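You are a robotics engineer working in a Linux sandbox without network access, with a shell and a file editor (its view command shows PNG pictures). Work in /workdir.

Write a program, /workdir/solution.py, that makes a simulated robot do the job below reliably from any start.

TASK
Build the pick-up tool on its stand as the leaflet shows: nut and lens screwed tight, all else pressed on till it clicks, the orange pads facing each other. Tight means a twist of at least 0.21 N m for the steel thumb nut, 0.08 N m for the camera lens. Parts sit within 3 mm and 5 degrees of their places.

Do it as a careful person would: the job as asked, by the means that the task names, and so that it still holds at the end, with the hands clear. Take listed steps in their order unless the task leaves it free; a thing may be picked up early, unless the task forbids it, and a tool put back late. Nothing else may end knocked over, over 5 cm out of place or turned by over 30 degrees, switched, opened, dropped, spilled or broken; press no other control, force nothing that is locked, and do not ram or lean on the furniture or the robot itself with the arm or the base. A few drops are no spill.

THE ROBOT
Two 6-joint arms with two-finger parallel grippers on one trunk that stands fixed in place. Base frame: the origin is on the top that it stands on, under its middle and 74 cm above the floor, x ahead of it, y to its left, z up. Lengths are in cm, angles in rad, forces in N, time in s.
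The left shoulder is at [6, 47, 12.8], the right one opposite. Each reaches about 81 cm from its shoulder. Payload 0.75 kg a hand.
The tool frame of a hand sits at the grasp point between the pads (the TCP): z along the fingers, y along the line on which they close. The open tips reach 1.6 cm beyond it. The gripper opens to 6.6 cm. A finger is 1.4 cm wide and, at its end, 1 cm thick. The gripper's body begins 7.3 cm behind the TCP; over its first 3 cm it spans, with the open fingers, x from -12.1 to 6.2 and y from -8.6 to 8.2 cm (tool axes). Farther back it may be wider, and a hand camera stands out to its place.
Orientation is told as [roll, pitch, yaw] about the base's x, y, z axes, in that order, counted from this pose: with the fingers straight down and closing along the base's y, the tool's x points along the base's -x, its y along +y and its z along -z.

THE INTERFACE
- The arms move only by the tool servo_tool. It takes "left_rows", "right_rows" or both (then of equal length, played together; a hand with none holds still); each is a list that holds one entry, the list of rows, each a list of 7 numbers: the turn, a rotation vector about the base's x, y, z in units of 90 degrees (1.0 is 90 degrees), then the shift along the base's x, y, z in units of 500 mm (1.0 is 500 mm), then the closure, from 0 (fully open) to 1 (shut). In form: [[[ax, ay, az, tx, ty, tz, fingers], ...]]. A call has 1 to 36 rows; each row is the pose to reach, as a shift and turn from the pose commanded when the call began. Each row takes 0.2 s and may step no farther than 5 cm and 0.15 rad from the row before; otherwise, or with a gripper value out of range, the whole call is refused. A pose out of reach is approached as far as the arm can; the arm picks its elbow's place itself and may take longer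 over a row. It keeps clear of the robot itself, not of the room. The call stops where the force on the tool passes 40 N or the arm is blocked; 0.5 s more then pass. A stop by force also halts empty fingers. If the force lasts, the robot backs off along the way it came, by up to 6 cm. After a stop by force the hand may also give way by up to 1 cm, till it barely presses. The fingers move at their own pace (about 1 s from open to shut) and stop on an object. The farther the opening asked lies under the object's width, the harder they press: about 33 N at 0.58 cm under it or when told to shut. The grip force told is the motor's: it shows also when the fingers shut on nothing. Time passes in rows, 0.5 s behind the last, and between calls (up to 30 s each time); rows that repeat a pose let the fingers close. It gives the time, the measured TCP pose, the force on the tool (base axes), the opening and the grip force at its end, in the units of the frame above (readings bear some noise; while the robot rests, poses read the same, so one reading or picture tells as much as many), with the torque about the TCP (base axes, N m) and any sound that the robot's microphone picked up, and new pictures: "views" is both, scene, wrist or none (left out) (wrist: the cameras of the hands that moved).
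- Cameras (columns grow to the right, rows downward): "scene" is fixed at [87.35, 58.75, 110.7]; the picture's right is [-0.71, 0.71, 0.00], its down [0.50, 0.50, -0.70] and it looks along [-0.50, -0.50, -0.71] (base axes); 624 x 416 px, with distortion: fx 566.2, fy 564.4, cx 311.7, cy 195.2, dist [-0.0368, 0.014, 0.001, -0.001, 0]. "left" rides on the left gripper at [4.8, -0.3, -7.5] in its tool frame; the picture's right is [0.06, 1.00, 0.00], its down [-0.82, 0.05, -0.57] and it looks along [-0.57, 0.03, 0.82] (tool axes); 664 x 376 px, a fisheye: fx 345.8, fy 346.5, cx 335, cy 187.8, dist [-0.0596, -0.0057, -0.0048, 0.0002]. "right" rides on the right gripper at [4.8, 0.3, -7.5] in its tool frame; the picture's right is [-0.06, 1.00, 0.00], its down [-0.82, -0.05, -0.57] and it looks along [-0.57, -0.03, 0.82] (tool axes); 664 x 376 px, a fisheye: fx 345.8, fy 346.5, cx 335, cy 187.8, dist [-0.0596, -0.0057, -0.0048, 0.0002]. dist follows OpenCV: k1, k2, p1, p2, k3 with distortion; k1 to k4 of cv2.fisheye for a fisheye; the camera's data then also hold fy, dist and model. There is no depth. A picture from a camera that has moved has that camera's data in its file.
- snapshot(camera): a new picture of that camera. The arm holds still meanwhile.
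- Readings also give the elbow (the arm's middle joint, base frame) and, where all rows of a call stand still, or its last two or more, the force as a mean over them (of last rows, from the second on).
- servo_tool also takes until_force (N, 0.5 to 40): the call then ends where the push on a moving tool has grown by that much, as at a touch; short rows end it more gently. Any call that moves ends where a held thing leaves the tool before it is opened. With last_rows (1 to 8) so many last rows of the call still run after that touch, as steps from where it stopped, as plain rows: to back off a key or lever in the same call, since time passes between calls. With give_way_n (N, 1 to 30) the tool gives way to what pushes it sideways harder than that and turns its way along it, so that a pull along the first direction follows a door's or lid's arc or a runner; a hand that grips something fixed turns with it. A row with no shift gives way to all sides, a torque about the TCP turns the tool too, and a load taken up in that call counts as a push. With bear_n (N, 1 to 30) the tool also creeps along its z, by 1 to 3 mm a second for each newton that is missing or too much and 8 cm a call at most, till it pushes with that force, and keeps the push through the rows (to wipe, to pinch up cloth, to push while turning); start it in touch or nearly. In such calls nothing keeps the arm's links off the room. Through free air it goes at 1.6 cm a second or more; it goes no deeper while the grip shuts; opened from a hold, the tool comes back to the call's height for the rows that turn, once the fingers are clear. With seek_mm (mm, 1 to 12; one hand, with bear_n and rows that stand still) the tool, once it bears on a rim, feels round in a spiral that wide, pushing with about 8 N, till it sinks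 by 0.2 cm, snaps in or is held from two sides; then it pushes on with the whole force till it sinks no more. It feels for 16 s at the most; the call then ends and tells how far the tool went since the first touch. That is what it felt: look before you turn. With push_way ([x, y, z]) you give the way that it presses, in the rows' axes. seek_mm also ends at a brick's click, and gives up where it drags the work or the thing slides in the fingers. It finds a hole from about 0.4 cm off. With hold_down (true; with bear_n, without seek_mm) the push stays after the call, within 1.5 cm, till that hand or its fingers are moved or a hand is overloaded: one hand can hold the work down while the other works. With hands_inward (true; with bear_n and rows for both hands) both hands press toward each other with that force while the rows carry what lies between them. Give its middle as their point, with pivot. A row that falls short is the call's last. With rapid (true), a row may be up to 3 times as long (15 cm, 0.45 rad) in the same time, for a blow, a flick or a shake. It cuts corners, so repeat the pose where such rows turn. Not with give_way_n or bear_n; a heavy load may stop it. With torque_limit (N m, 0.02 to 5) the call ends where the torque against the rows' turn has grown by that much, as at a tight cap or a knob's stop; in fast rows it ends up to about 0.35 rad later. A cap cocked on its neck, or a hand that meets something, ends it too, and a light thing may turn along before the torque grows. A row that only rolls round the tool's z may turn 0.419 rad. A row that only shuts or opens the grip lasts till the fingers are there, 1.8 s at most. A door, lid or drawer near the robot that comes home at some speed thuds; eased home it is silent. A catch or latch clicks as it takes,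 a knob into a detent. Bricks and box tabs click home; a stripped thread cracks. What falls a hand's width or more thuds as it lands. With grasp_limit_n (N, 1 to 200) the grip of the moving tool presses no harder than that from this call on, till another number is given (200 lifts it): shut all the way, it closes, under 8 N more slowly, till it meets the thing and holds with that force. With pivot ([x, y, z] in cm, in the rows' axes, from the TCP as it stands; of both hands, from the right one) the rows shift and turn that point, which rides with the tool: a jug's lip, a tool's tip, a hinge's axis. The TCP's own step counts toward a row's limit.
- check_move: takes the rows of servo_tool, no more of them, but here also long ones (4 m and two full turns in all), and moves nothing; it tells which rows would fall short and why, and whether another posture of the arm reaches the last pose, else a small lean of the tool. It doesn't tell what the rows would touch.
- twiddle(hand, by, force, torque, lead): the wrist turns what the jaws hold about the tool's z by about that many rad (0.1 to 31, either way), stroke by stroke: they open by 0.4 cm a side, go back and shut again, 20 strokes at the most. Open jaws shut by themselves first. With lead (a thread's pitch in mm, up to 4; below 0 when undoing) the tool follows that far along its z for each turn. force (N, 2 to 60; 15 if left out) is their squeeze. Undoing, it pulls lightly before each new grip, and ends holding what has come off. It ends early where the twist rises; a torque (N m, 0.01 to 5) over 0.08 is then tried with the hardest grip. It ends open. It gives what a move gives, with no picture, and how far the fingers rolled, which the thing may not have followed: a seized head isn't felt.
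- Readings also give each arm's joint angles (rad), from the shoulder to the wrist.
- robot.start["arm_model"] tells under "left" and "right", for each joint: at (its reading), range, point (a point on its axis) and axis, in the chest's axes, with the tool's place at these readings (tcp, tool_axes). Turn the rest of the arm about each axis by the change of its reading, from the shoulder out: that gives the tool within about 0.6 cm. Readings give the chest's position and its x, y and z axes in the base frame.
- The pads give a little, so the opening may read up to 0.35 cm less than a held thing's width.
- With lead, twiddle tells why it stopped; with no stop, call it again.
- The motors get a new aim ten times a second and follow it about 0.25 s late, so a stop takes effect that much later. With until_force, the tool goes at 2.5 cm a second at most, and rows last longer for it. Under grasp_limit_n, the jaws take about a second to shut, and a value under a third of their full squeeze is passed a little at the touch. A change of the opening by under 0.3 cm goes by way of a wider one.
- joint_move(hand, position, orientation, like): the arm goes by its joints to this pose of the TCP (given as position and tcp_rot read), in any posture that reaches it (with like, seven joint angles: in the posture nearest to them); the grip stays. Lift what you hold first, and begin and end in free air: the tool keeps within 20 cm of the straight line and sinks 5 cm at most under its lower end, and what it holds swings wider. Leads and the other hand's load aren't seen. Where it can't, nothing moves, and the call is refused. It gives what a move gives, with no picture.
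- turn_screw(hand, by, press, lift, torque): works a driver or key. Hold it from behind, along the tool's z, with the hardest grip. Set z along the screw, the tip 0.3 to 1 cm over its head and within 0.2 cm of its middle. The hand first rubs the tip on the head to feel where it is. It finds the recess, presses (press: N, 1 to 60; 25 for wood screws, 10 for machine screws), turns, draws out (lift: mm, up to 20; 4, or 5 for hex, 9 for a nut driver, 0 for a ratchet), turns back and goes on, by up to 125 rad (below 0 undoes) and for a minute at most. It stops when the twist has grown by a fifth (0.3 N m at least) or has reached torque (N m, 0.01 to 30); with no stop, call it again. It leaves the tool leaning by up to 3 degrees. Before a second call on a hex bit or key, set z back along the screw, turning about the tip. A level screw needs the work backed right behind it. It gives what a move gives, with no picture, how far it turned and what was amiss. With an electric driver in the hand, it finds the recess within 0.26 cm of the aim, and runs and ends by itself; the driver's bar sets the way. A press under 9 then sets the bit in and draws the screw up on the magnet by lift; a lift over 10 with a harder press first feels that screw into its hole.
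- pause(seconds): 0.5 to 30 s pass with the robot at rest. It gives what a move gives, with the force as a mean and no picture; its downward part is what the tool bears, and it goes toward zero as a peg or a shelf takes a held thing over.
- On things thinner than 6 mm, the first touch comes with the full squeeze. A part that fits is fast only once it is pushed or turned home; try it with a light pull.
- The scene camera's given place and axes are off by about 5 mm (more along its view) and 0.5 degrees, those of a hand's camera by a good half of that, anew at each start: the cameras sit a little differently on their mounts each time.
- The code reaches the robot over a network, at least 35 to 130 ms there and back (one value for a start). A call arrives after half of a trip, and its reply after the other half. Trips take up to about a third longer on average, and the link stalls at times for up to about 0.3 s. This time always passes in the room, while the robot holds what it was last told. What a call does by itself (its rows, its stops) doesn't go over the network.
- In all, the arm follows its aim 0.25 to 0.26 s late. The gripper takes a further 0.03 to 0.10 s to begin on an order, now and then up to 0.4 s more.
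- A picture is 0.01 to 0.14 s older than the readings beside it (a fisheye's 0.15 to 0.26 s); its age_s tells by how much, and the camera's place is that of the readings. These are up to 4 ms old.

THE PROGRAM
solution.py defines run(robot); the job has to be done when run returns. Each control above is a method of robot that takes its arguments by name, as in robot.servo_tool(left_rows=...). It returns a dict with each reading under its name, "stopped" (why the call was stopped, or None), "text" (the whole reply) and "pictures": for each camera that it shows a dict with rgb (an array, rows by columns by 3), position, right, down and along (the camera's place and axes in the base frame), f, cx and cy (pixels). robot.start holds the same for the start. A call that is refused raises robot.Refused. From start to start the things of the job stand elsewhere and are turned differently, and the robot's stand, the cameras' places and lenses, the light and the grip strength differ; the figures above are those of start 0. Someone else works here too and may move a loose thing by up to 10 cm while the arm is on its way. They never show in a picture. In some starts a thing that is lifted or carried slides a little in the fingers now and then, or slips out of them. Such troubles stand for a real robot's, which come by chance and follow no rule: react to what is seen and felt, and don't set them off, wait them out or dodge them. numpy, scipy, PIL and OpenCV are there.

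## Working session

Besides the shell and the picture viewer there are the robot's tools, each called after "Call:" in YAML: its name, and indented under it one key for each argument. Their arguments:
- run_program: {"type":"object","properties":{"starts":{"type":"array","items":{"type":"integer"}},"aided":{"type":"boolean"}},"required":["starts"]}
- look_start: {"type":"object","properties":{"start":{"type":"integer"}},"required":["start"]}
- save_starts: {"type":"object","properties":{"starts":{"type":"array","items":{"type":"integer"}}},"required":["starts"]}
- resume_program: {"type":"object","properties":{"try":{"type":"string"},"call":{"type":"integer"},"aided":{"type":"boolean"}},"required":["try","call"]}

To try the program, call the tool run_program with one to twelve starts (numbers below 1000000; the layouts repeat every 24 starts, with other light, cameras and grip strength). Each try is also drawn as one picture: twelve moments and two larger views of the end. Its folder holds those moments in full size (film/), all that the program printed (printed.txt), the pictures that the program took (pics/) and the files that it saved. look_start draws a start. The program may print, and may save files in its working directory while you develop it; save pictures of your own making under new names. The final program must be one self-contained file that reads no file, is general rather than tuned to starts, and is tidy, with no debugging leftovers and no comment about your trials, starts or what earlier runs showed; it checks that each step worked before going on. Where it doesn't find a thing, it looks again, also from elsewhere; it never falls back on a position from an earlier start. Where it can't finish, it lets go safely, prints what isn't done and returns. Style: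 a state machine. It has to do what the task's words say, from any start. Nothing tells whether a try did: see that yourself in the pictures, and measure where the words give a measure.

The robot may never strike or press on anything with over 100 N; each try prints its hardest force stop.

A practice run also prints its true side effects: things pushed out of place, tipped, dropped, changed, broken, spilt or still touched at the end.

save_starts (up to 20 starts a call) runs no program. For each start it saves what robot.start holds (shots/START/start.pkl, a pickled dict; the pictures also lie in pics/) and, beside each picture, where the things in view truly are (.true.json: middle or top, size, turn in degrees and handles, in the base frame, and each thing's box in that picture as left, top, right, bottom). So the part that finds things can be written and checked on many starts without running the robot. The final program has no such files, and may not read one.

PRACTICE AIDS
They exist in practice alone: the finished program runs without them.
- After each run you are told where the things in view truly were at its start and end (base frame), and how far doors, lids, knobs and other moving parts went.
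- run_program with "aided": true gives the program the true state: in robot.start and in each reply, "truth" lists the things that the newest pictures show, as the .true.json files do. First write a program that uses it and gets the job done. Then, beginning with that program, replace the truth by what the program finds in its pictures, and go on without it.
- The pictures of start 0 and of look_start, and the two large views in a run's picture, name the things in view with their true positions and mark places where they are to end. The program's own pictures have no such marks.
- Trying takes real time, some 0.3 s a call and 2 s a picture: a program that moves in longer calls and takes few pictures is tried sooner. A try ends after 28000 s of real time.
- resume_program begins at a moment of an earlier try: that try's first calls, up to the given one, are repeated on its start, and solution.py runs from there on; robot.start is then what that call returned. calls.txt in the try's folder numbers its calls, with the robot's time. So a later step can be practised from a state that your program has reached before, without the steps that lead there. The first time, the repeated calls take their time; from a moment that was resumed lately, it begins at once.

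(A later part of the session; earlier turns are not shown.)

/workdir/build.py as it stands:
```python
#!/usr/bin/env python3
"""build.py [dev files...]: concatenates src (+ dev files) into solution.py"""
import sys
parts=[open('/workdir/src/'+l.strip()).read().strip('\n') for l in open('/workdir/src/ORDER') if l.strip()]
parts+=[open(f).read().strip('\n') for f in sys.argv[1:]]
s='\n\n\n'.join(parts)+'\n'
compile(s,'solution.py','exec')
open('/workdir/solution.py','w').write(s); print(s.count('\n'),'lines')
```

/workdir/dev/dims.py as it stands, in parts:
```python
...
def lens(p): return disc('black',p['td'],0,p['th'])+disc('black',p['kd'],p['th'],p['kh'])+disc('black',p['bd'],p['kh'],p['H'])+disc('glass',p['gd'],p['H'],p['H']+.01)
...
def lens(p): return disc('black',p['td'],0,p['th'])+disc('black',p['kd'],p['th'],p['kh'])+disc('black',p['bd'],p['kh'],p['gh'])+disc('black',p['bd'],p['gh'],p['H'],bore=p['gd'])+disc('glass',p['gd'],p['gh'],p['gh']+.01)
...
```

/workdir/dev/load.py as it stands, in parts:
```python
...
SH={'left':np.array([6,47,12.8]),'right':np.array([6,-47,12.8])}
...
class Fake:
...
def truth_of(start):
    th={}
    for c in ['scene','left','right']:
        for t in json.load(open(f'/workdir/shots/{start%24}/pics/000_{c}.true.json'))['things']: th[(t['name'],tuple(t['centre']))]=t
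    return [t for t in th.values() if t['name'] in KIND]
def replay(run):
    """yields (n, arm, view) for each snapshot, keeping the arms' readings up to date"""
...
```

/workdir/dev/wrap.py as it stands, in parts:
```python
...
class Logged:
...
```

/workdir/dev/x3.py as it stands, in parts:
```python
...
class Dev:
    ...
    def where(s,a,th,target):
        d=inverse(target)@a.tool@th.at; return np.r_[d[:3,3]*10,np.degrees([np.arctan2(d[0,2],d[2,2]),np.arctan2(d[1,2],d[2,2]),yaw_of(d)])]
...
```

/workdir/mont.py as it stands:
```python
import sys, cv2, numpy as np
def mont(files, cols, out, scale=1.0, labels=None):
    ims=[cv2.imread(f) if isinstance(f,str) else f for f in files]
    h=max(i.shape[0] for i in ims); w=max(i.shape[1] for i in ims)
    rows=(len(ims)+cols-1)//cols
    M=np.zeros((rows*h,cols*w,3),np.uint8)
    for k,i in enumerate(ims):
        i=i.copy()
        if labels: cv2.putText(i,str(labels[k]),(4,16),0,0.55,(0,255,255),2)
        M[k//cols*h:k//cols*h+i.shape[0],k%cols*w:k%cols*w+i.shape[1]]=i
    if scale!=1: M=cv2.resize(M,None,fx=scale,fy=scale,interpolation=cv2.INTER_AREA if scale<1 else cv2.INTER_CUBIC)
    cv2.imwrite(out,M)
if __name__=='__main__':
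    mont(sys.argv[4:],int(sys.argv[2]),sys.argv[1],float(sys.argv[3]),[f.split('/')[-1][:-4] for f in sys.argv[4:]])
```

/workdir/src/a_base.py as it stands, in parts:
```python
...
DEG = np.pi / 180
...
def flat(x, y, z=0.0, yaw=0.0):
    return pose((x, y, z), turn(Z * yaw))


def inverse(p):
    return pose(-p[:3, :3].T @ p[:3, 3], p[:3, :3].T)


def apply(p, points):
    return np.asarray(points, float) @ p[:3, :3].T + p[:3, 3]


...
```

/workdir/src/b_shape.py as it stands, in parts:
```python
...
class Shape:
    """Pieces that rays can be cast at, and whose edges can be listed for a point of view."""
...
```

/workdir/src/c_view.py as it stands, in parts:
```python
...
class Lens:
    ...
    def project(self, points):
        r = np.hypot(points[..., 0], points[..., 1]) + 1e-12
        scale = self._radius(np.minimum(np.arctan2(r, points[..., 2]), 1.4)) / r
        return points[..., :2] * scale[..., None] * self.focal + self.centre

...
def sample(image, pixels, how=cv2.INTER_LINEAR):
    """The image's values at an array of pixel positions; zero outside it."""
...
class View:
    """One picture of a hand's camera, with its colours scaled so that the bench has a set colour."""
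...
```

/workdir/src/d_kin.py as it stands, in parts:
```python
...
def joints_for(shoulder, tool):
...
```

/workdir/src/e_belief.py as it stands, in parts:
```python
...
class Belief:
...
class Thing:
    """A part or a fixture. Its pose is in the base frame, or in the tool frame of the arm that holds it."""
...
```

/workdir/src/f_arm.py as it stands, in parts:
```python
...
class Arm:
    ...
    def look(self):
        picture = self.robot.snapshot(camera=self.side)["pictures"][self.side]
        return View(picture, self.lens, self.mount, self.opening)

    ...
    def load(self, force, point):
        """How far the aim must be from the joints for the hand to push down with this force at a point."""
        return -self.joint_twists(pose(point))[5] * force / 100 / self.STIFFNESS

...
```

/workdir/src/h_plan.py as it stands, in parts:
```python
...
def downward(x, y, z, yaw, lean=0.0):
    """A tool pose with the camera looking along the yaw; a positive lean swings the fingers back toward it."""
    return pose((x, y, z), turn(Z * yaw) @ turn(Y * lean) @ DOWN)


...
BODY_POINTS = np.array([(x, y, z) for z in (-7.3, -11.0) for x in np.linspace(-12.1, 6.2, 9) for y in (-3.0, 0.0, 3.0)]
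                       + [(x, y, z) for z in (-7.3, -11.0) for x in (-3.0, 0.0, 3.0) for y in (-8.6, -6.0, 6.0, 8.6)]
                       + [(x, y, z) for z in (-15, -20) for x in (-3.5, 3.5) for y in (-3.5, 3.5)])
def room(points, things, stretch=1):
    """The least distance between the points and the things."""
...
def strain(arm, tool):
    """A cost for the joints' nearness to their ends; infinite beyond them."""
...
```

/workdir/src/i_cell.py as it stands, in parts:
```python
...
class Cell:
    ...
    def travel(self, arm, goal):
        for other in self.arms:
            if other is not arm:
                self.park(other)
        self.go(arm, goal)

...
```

View /workdir/v/a.png

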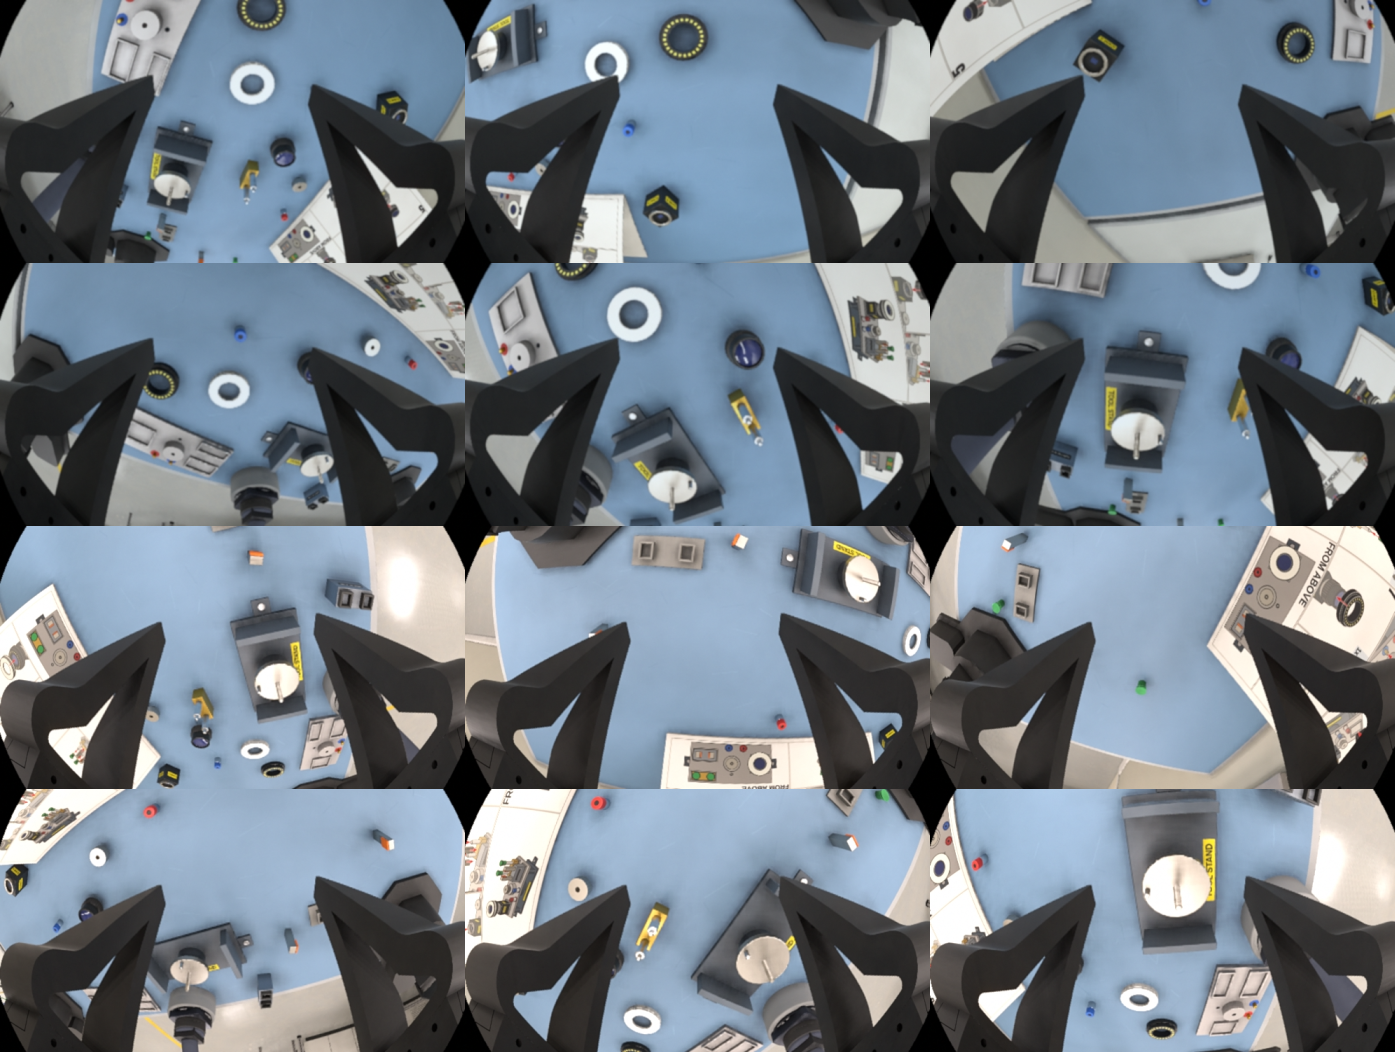

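```bash
cd /workdir
cat > dev/t18.py <<'EOF'
exec(open('/workdir/dev/load.py').read())
st=pickle.load(open('/workdir/shots/2/start.pkl','rb')); B=Belief(); arms={h:Arm(Fake(st),h,B) for h in SH}
V={h:View(st['pictures'][h],a.lens,a.mount,6.6) for h,a in arms.items()}
for s in (0,11,13):
    print([(t['name'],t['centre'],t['yaw']) for t in json.load(open(f'/workdir/shots/{s}/pics/000_scene.true.json'))['things'] if t['name']=='leaflet'])
P=np.array([t['centre'][:2] for s in range(24) for t in truth_of(s)])
xs,ys=np.meshgrid(np.arange(-15,62,.5),np.arange(-66,66,.5)); G=np.dstack([xs,ys,0*xs])
def cover(poses):
    n=np.zeros(xs.shape); seen=n.copy(); best=n+99
    for h,a in arms.items():
        for x,y,z,yaw,lean in poses:
            T=downward(x,y*a.sign,z,yaw*a.sign*DEG,lean*DEG); cam=T@a.mount
            if h=='left': print(joints_for(a.shoulder,T),strain(a,T))
            ok=[sample(V[h].clear,a.lens.project(apply(inverse(cam),G+(0,0,k))),cv2.INTER_NEAREST)>0 for k in (0,4)]
            d=np.hypot(xs-cam[0,3],ys-cam[1,3]); ang=np.arctan2(d,cam[2,3])/DEG
            seen+=ok[0]&(ang<62)
            ok=cv2.erode((ok[0]&ok[1]).astype(np.uint8),cv2.getStructuringElement(2,(9,9)))>0
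            n+=ok&(ang<48); best=np.where(ok,np.minimum(best,ang),best)
    im=np.dstack([np.minimum(n,3)*80,np.minimum(n,3)*80,(seen>0)*120+np.minimum(n,3)*40]).astype(np.uint8); im=cv2.resize(im,None,fx=3,fy=3,interpolation=0)
    for p in P: cv2.circle(im,(int((p[0]+15)*6),int((p[1]+66)*6)),2,(0,200,0),-1)
    k=n[((P[:,1]+66)*2).astype(int),((P[:,0]+15)*2).astype(int)]; print(np.bincount(k.astype(int)))
    return im[::-1]
sets=[[(7,22,28,0,15),(21,24,28,0,15),(35,22,28,0,12)],
      [(6,21,28,0,15),(18,32,28,0,12),(34,30,28,0,10),(26,6,28,0,12)],
      [(8,36,27,-90,15),(14,17,27,-90,15),(28,44,27,-90,15),(34,30,27,-90,15),(34,12,27,-90,15)]]
cv2.imwrite('/workdir/v/a.png',np.hstack([cover(s) for s in sets]))
EOF
python3 dev/t18.py
```

```text
[]
[]
[]
[-1.33 -0.33  1.76 -0.26  1.77 -1.37] 0.0
[-0.85 -0.17  1.61 -0.21  1.87 -0.9 ] 0.0
[-0.65  0.22  1.13 -0.14  1.96 -0.69] 0.0
[ 14 103 166  63  11]
[-1.37 -0.3   1.74 -0.26  1.75 -1.42] 0.0
[-0.75 -0.44  1.84 -0.15  1.89 -0.79] 0.0
[-0.5   0.01  1.4  -0.09  1.89 -0.52] 0.0
[-1.04  0.51  0.67 -0.2   2.06 -1.13] 1.1584123505114947
[  6  77  76  85 106   6   1]
[-1.45 -0.64  2.01  0.04  2.03  0.13] 0.06262098391439021
[-1.35  0.01  1.44  0.06  1.94  0.24] 0.0
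[-0.36 -0.4   1.86  0.25  1.78  1.26] 0.0
[-0.67 -0.    1.46  0.21  1.85  0.94] 0.0
[-0.96  0.57  0.6   0.18  2.17  0.7 ] inf
[  1  24 100  80  65  68  19]
```

View /workdir/v/a.png

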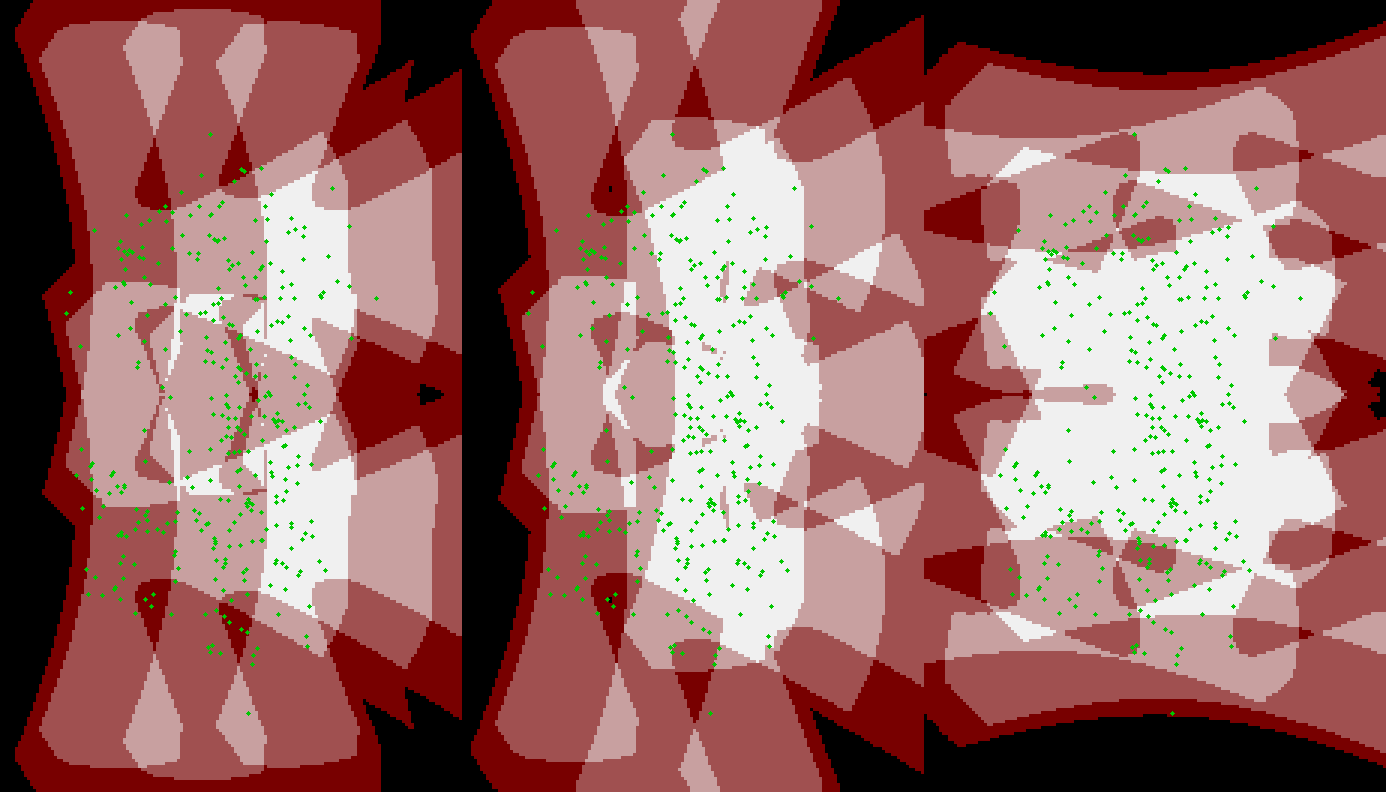

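```bash
cd /workdir && cat > dev/t19.py <<'EOF'
exec(open('/workdir/dev/load.py').read())
st=pickle.load(open('/workdir/shots/2/start.pkl','rb')); B=Belief(); arms={h:Arm(Fake(st),h,B) for h in SH}
V={h:View(st['pictures'][h],a.lens,a.mount,6.6) for h,a in arms.items()}
rng=np.random.default_rng(0)
P=np.array([t['centre'][:2] for s in range(24) for t in truth_of(s)]); P=np.vstack([P,P+rng.normal(0,4,P.shape),P*(1,-1)]); P=P[P[:,0]>-4]
G=np.c_[P,0*P[:,0]][:,None]+np.array([(2,0,0),(-2,0,0),(0,2,0),(0,-2,0),(1,0,4),(-1,0,4),(0,1,4),(0,-1,4)])
A=np.c_[P,0*P[:,0]][:,None]+np.array([(10,0,0),(-10,0,0),(0,10,0),(0,-10,0)])
def one(p):
    x,y,z,yaw,lean=p; n=0; seen=0
    for h,a in arms.items():
        T=downward(x,y*a.sign,z,yaw*a.sign*DEG,lean*DEG); cam=T@a.mount
        if strain(a,T)>.05 or room(apply(T,BODY_POINTS),[Thing('pole',flat(0,0))])<6: return None
        ok=(sample(V[h].clear,a.lens.project(apply(inverse(cam),G)),cv2.INTER_NEAREST)>0).all(1)
        ang=np.arctan2(np.hypot(*(P-cam[:2,3]).T),cam[2,3])/DEG
        n=n+ok*np.clip((52-ang)/20,0,1)
        seen=seen+(sample(V[h].clear,a.lens.project(apply(inverse(cam),A)),cv2.INTER_NEAREST)>0)*(np.linalg.norm(A[...,:2]-cam[:2,3],axis=2)<1.9*cam[2,3])
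    return n,seen
C=[(x,y,26,yaw,lean) for x in range(6,35,4) for y in range(6,46,4) for yaw in range(-180,61,20) for lean in (0,12,22)]
C=[(p,one(p)) for p in C]; C=[(p,o) for p,o in C if o]; print(len(C))
N=np.array([o[0] for p,o in C]); S=np.array([o[1].ravel()>0 for p,o in C])
for K in (3,4):
  res=[]
  for rep in range(6):
    sel=list(rng.integers(len(C),size=K))
    for it in range(4*K):
        k=it%K; o=[s for j,s in enumerate(sel) if j!=k]
        cost=np.exp(-2*(N+N[o].sum(0))).mean(1)+.5*(~(S|S[o].any(0))).mean(1); sel[k]=cost.argmin()
    n=N[sel].sum(0); res.append((cost.min().round(4),[C[s][0] for s in sel],(n<.2).sum(),(n<.8).sum(),len(n),(~S[sel].any(0)).mean().round(3)))
  for r in sorted(res)[:3]: print(r)
for s in (0,11,13):
    print([(t['name'],t['centre'],t['yaw']) for c in ('scene','left','right') for t in json.load(open(f'/workdir/shots/{s}/pics/000_{c}.true.json'))['things'] if 'leaf' in t['name']])
EOF
time python3 dev/t19.py
```

```text
2310
(np.float64(0.0329), [(14, 6, 26, -20, 22), (22, 18, 26, 40, 22), (18, 30, 26, -40, 22)], np.int64(1), np.int64(17), 1067, np.float64(0.002))
(np.float64(0.0386), [(26, 14, 26, 40, 22), (22, 30, 26, -160, 22), (14, 10, 26, 60, 22)], np.int64(2), np.int64(33), 1067, np.float64(0.002))
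(np.float64(0.0406), [(18, 22, 26, -180, 22), (14, 30, 26, -120, 22), (30, 22, 26, -180, 22)], np.int64(0), np.int64(36), 1067, np.float64(0.003))
(np.float64(0.0132), [(22, 34, 26, -40, 22), (18, 26, 26, 40, 22), (22, 10, 26, 40, 22), (18, 18, 26, -140, 22)], np.int64(0), np.int64(5), 1067, np.float64(0.001))
(np.float64(0.0141), [(18, 26, 26, 40, 22), (18, 10, 26, 40, 22), (14, 6, 26, -20, 22), (18, 34, 26, -40, 22)], np.int64(1), np.int64(13), 1067, np.float64(0.001))
(np.float64(0.0151), [(22, 22, 26, -180, 22), (18, 26, 26, -120, 22), (26, 18, 26, -160, 22), (30, 30, 26, -80, 22)], np.int64(0), np.int64(4), 1067, np.float64(0.002))
[]
[]
[]
real	0m16.761s
user	0m14.726s
sys	0m2.204s
```

```bash
cd /workdir && cat > dev/x6.py <<'EOF'
def run(robot):
    robot=Logged(robot); c=Cell(robot)
    for a in c.arms:
        s=a.sign
        for x,y,yaw in ((22,10,40),(18,26,40),(22,34,-40),(18,18,-140))[::1 if s>0 else -1]:
            try: c.travel(a,downward(x,y*s,26,yaw*s*DEG,22*DEG)); a.look()
            except Trouble as e: print(e,x,y)
EOF
python3 build.py dev/wrap.py dev/x6.py
```

```text
1148 lines
```

Call:
run_program:
  starts: [0,3,8,9,13,4]

```text
start 0: the program ran to its end; ended at 41 s after 28 calls; force stops 0; side effects: none; picture: runs/035_start0/film.png
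truly, at the start (base frame, cm): adapter plate middle [30.9, -27.9, 1.2], turned 90.0 degrees; steel thumb nut middle [14.1, -26.6, 1.0], turned 6.0 degrees; red air coupling middle [-3.2, 17.2, 1.3], turned -99.0 degrees; blue air coupling middle [36.2, 1.8, 1.3], turned 97.0 degrees; black camera middle [9.1, -5.8, 2.5], turned -27.0 degrees; camera lens middle [21.7, -17.2, 1.8], turned 10.0 degrees; ring light middle [5.6, -30.5, 0.8], turned -20.0 degrees; white diffuser middle [12.5, 7.7, 0.6], turned -93.0 degrees; gripper body middle [5.9, 21.1, 2.0], turned 51.0 degrees; vacuum block middle [21.9, 16.2, 3.1], turned -149.0 degrees; gripper finger middle [36.6, -2.0, 2.2], turned -12.0 degrees; suction cup middle [9.9, 29.3, 1.0], turned 104.0 degrees; gripper finger middle [13.4, -0.3, 2.2], turned 26.0 degrees; suction cup middle [33.1, 13.3, 1.0], turned -17.0 degrees; finger rest middle [20.8, 26.0, 0.7], turned 90.0 degrees
truly, at the end (base frame, cm): adapter plate middle [30.9, -27.9, 1.2], turned 90.0 degrees; steel thumb nut middle [14.1, -26.6, 1.0], turned 6.0 degrees; red air coupling middle [-3.2, 17.2, 1.3], turned -99.0 degrees; blue air coupling middle [36.2, 1.8, 1.3], turned 97.0 degrees; black camera middle [9.1, -5.8, 2.5], turned -27.0 degrees; camera lens middle [21.7, -17.2, 1.8], turned 10.0 degrees; ring light middle [5.6, -30.5, 0.8], turned -20.0 degrees; white diffuser middle [12.5, 7.7, 0.6], turned -93.0 degrees; gripper body middle [5.9, 21.1, 2.0], turned 51.0 degrees; vacuum block middle [21.9, 16.2, 3.1], turned -149.0 degrees; gripper finger middle [36.6, -2.0, 2.2], turned -12.0 degrees; suction cup middle [9.9, 29.3, 1.0], turned 104.0 degrees; gripper finger middle [13.4, -0.3, 2.2], turned 26.0 degrees; suction cup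 middle [33.1, 13.3, 1.0], turned -17.0 degrees; finger rest middle [20.8, 26.0, 0.7], turned 90.0 degrees

start 3: the program ran to its end; ended at 41 s after 28 calls; force stops 0; side effects: none; picture: runs/035_start3/film.png
truly, at the start (base frame, cm): adapter plate middle [6.2, 23.6, 1.2], turned 68.0 degrees; steel thumb nut middle [20.3, -0.4, 1.0], turned -3.0 degrees; red air coupling middle [34.3, 5.3, 1.3], turned -73.0 degrees; blue air coupling middle [19.4, 9.7, 1.3], turned -164.0 degrees; black camera middle [43.3, 18.3, 2.5], turned 78.0 degrees; camera lens middle [26.9, -3.4, 1.8], turned -145.0 degrees; ring light middle [23.7, 21.7, 0.8], turned -25.0 degrees; white diffuser middle [24.0, 35.8, 0.6], turned -18.0 degrees; gripper body middle [19.7, -41.9, 2.0], turned -137.0 degrees; vacuum block middle [25.0, 4.4, 3.1], turned 162.0 degrees; gripper finger middle [13.6, -36.5, 0.6], turned 17.0 degrees; suction cup middle [23.0, -17.5, 1.0], turned 101.0 degrees; gripper finger middle [32.8, -5.7, 2.2], turned -134.0 degrees; suction cup middle [9.6, -22.6, 1.0], turned 159.0 degrees; finger rest middle [14.7, -28.7, 0.7], turned -86.0 degrees
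truly, at the end (base frame, cm): adapter plate middle [6.2, 23.6, 1.2], turned 68.0 degrees; steel thumb nut middle [20.3, -0.4, 1.0], turned -3.0 degrees; red air coupling middle [34.3, 5.3, 1.3], turned -73.0 degrees; blue air coupling middle [19.4, 9.7, 1.3], turned -164.0 degrees; black camera middle [43.3, 18.3, 2.5], turned 78.0 degrees; camera lens middle [26.9, -3.4, 1.8], turned -145.0 degrees; ring light middle [23.7, 21.7, 0.8], turned -25.0 degrees; white diffuser middle [24.0, 35.8, 0.6], turned -18.0 degrees; gripper body middle [19.7, -41.9, 2.0], turned -137.0 degrees; vacuum block middle [25.0, 4.4, 3.1], turned 162.0 degrees; gripper finger middle [13.6, -36.5, 0.6], turned 17.0 degrees; suction cup middle [23.0, -17.5, 1.0], turned 101.0 degrees; gripper finger middle [32.8, -5.7, 2.2], turned -134.0 degrees; suction cup middle [9.6, -22.6, 1.0], turned 159.0 degrees; finger rest middle [14.7, -28.7, 0.7], turned -86.0 degrees; leaflet middle [50.3, -7.6, 13.3], turned -93.0 degrees

start 8: the program ran to its end; ended at 42 s after 28 calls; force stops 0; side effects: none; picture: runs/035_start8/film.png
truly, at the start (base frame, cm): adapter plate middle [5.3, 22.7, 1.2], turned -89.0 degrees; steel thumb nut middle [22.4, 26.2, 1.0], turned -25.0 degrees; red air coupling middle [36.9, -20.9, 1.3], turned 45.0 degrees; blue air coupling middle [18.2, -19.6, 1.3], turned -91.0 degrees; black camera middle [24.8, 4.8, 2.5], turned 176.0 degrees; camera lens middle [25.0, -5.8, 1.8], turned -71.0 degrees; ring light middle [20.6, 15.3, 0.8], turned -97.0 degrees; white diffuser middle [33.0, 27.2, 0.6], turned 137.0 degrees; gripper body middle [-1.2, -18.8, 2.0], turned 155.0 degrees; vacuum block middle [35.9, -1.3, 3.1], turned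 -48.0 degrees; gripper finger middle [32.6, -32.3, 2.2], turned -179.0 degrees; suction cup middle [30.6, -3.9, 1.0], turned -81.0 degrees; gripper finger middle [28.7, -24.1, 0.7], turned 92.0 degrees; suction cup middle [33.0, -12.0, 1.0], turned -48.0 degrees; leaflet middle [52.5, 0.9, 13.3], turned -88.0 degrees; finger rest middle [22.3, -28.6, 0.7], turned -108.0 degrees
truly, at the end (base frame, cm): adapter plate middle [5.3, 22.7, 1.2], turned -89.0 degrees; steel thumb nut middle [22.4, 26.2, 1.0], turned -25.0 degrees; red air coupling middle [36.9, -20.9, 1.3], turned 45.0 degrees; blue air coupling middle [18.2, -19.6, 1.3], turned -91.0 degrees; black camera middle [24.8, 4.8, 2.5], turned 176.0 degrees; camera lens middle [25.0, -5.8, 1.8], turned -71.0 degrees; ring light middle [20.6, 15.3, 0.8], turned -97.0 degrees; white diffuser middle [33.0, 27.2, 0.6], turned 137.0 degrees; gripper body middle [-1.2, -18.8, 2.0], turned 155.0 degrees; vacuum block middle [35.9, -1.3, 3.1], turned -48.0 degrees; gripper finger middle [32.6, -32.3, 2.2], turned -179.0 degrees; suction cup middle [30.6, -3.9, 1.0], turned -81.0 degrees; gripper finger middle [28.7, -24.1, 0.7], turned 92.0 degrees; suction cup middle [33.0, -12.0, 1.0], turned -48.0 degrees; finger rest middle [22.3, -28.6, 0.7], turned -108.0 degrees; leaflet middle [52.5, 0.9, 13.3], turned -88.0 degrees

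start 9: the program ran to its end; ended at 44 s after 28 calls; force stops 0; side effects: none; picture: runs/035_start9/film.png
truly, at the start (base frame, cm): adapter plate middle [4.8, 24.6, 1.2], turned -94.0 degrees; steel thumb nut middle [30.1, 0.1, 1.0], turned -54.0 degrees; red air coupling middle [11.3, -22.2, 1.3], turned -84.0 degrees; blue air coupling middle [34.1, -5.2, 1.3], turned 2.0 degrees; black camera middle [22.1, 32.2, 2.5], turned -96.0 degrees; camera lens middle [18.0, 23.8, 1.8], turned 103.0 degrees; ring light middle [33.6, 18.6, 0.8], turned 42.0 degrees; white diffuser middle [22.0, 4.8, 0.6], turned 103.0 degrees; gripper body middle [30.4, -13.5, 2.0], turned 149.0 degrees; vacuum block middle [31.1, -27.5, 3.1], turned -63.0 degrees; gripper finger middle [7.6, -22.3, 2.2], turned -41.0 degrees; suction cup middle [23.1, -9.6, 1.0], turned -59.0 degrees; gripper finger middle [18.6, -22.4, 2.2], turned -86.0 degrees; suction cup middle [7.6, -36.2, 1.0], turned -94.0 degrees; leaflet middle [50.8, -6.5, 13.3], turned -85.0 degrees; finger rest middle [14.2, -31.0, 0.7], turned -90.0 degrees
truly, at the end (base frame, cm): adapter plate middle [4.8, 24.6, 1.2], turned -94.0 degrees; steel thumb nut middle [30.1, 0.1, 1.0], turned -54.0 degrees; red air coupling middle [11.3, -22.2, 1.3], turned -84.0 degrees; blue air coupling middle [34.1, -5.2, 1.3], turned 2.0 degrees; black camera middle [22.1, 32.2, 2.5], turned -96.0 degrees; camera lens middle [18.0, 23.8, 1.8], turned 103.0 degrees; ring light middle [33.6, 18.6, 0.8], turned 42.0 degrees; white diffuser middle [22.0, 4.8, 0.6], turned 103.0 degrees; gripper body middle [30.4, -13.5, 2.0], turned 149.0 degrees; vacuum block middle [31.1, -27.5, 3.1], turned -63.0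 degrees; gripper finger middle [7.6, -22.3, 2.2], turned -41.0 degrees; suction cup middle [23.1, -9.6, 1.0], turned -59.0 degrees; gripper finger middle [18.6, -22.4, 2.2], turned -86.0 degrees; suction cup middle [7.6, -36.2, 1.0], turned -94.0 degrees; leaflet middle [50.8, -6.5, 13.3], turned -85.0 degrees; finger rest middle [14.2, -31.0, 0.7], turned -90.0 degrees

start 13: the program ran to its end; ended at 41 s after 28 calls; force stops 0; side effects: none; picture: runs/035_start13/film.png
truly, at the start (base frame, cm): adapter plate middle [26.9, -19.1, 1.2], turned 84.0 degrees; steel thumb nut middle [-1.6, 8.3, 1.0], turned 48.0 degrees; red air coupling middle [27.6, 16.0, 1.3], turned -167.0 degrees; blue air coupling middle [27.9, 10.7, 1.3], turned -73.0 degrees; black camera middle [14.6, -19.5, 2.5], turned -111.0 degrees; camera lens middle [10.6, -33.1, 1.8], turned -30.0 degrees; ring light middle [9.3, -11.0, 0.8], turned 162.0 degrees; white diffuser middle [5.2, -22.7, 0.6], turned -77.0 degrees; gripper body middle [8.1, 5.6, 2.0], turned -136.0 degrees; vacuum block middle [9.1, 19.8, 3.1], turned -70.0 degrees; gripper finger middle [18.2, 31.6, 2.7], turned 156.0 degrees; suction cup middle [0.8, 27.5, 1.0], turned -76.0 degrees; gripper finger middle [8.6, 28.5, 2.2], turned 62.0 degrees; suction cup middle [29.4, 25.7, 1.0], turned -58.0 degrees; finger rest middle [16.7, 30.0, 0.7], turned 90.0 degrees
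truly, at the end (base frame, cm): adapter plate middle [26.9, -19.1, 1.2], turned 84.0 degrees; steel thumb nut middle [-1.6, 8.3, 1.0], turned 48.0 degrees; red air coupling middle [27.6, 16.0, 1.3], turned -167.0 degrees; blue air coupling middle [27.9, 10.7, 1.3], turned -73.0 degrees; black camera middle [14.6, -19.5, 2.5], turned -111.0 degrees; camera lens middle [10.6, -33.1, 1.8], turned -30.0 degrees; ring light middle [9.3, -11.0, 0.8], turned 162.0 degrees; white diffuser middle [5.2, -22.7, 0.6], turned -77.0 degrees; gripper body middle [8.1, 5.6, 2.0], turned -136.0 degrees; vacuum block middle [9.1, 19.8, 3.1], turned -70.0 degrees; gripper finger middle [18.2, 31.6, 2.7], turned 156.0 degrees; suction cup middle [0.8, 27.5, 1.0], turned -76.0 degrees; gripper finger middle [8.6, 28.5, 2.2], turned 62.0 degrees; suction cup middle [29.4, 25.7, 1.0], turned -58.0 degrees; finger rest middle [16.7, 30.0, 0.7], turned 90.0 degrees

start 4: the program ran to its end; ended at 44 s after 28 calls; force stops 0; side effects: none; picture: runs/035_start4/film.png
truly, at the start (base frame, cm): adapter plate middle [6.1, 30.1, 1.2], turned -84.0 degrees; steel thumb nut middle [9.1, 9.0, 1.0], turned 170.0 degrees; red air coupling middle [33.6, 6.4, 1.3], turned -66.0 degrees; blue air coupling middle [4.8, 10.0, 1.3], turned 150.0 degrees; black camera middle [20.1, 30.1, 2.5], turned -83.0 degrees; camera lens middle [24.3, -3.7, 1.8], turned -122.0 degrees; ring light middle [27.6, 19.8, 0.8], turned 68.0 degrees; white diffuser middle [34.6, -14.6, 0.6], turned 7.0 degrees; gripper body middle [26.4, -17.2, 2.0], turned 67.0 degrees; vacuum block middle [22.8, 6.1, 3.1], turned 129.0 degrees; gripper finger middle [4.2, -32.0, 2.2], turned 63.0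 degrees; suction cup middle [26.2, -33.1, 1.0], turned 150.0 degrees; gripper finger middle [20.4, -41.6, 2.2], turned 149.0 degrees; suction cup middle [8.0, -21.1, 1.0], turned 151.0 degrees; leaflet middle [51.5, -11.3, 13.3], turned -87.0 degrees; finger rest middle [14.2, -31.0, 0.7], turned -90.0 degrees
truly, at the end (base frame, cm): adapter plate middle [6.1, 30.1, 1.2], turned -84.0 degrees; steel thumb nut middle [9.1, 9.0, 1.0], turned 170.0 degrees; red air coupling middle [33.6, 6.4, 1.3], turned -66.0 degrees; blue air coupling middle [4.8, 10.0, 1.3], turned 150.0 degrees; black camera middle [20.1, 30.1, 2.5], turned -83.0 degrees; camera lens middle [24.3, -3.7, 1.8], turned -122.0 degrees; ring light middle [27.6, 19.8, 0.8], turned 68.0 degrees; white diffuser middle [34.6, -14.6, 0.6], turned 7.0 degrees; gripper body middle [26.4, -17.2, 2.0], turned 67.0 degrees; vacuum block middle [22.8, 6.1, 3.1], turned 129.0 degrees; gripper finger middle [4.2, -32.0, 2.2], turned 63.0 degrees; suction cup middle [26.2, -33.1, 1.0], turned 150.0 degrees; gripper finger middle [20.4, -41.6, 2.2], turned 149.0 degrees; suction cup middle [8.0, -21.1, 1.0], turned 151.0 degrees; leaflet middle [51.5, -11.3, 13.3], turned -87.0 degrees; finger rest middle [14.2, -31.0, 0.7], turned -90.0 degrees
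```

```bash
ls -la --time-style=full-iso /workdir/runs | tail -7
```

```text
drwxr-xr-x  4 agent agent 4096 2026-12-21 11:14:41.203810775 +0000 034_start2
drwxr-xr-x  4 agent agent 4096 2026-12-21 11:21:11.052336960 +0000 035_start0
drwxr-xr-x  4 agent agent 4096 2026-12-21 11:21:26.727806308 +0000 035_start13
drwxr-xr-x  4 agent agent 4096 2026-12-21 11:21:09.695806496 +0000 035_start3
drwxr-xr-x  4 agent agent 4096 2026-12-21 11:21:30.455806267 +0000 035_start4
drwxr-xr-x  4 agent agent 4096 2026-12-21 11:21:10.411806488 +0000 035_start8
drwxr-xr-x  4 agent agent 4096 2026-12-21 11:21:09.951806493 +0000 035_start9
```

```bash
cd /workdir
python3 - <<'EOF'
exec(open('/workdir/dev/load.py').read())
ims=[]
for run,ks in (('035_start0',(0,3)),('035_start3',(4,5)),('035_start13',(1,7))):
    B,arms,g=replay(run)
    for i,(n,a,v) in enumerate(g):
        if i in ks: ims.append(v.image.clip(0,255).astype(np.uint8)[...,::-1])
cv2.imwrite('/workdir/v/a.png',np.vstack([np.hstack(ims[i:i+2]) for i in range(0,6,2)]))
EOF
```

```text
(no output)
```

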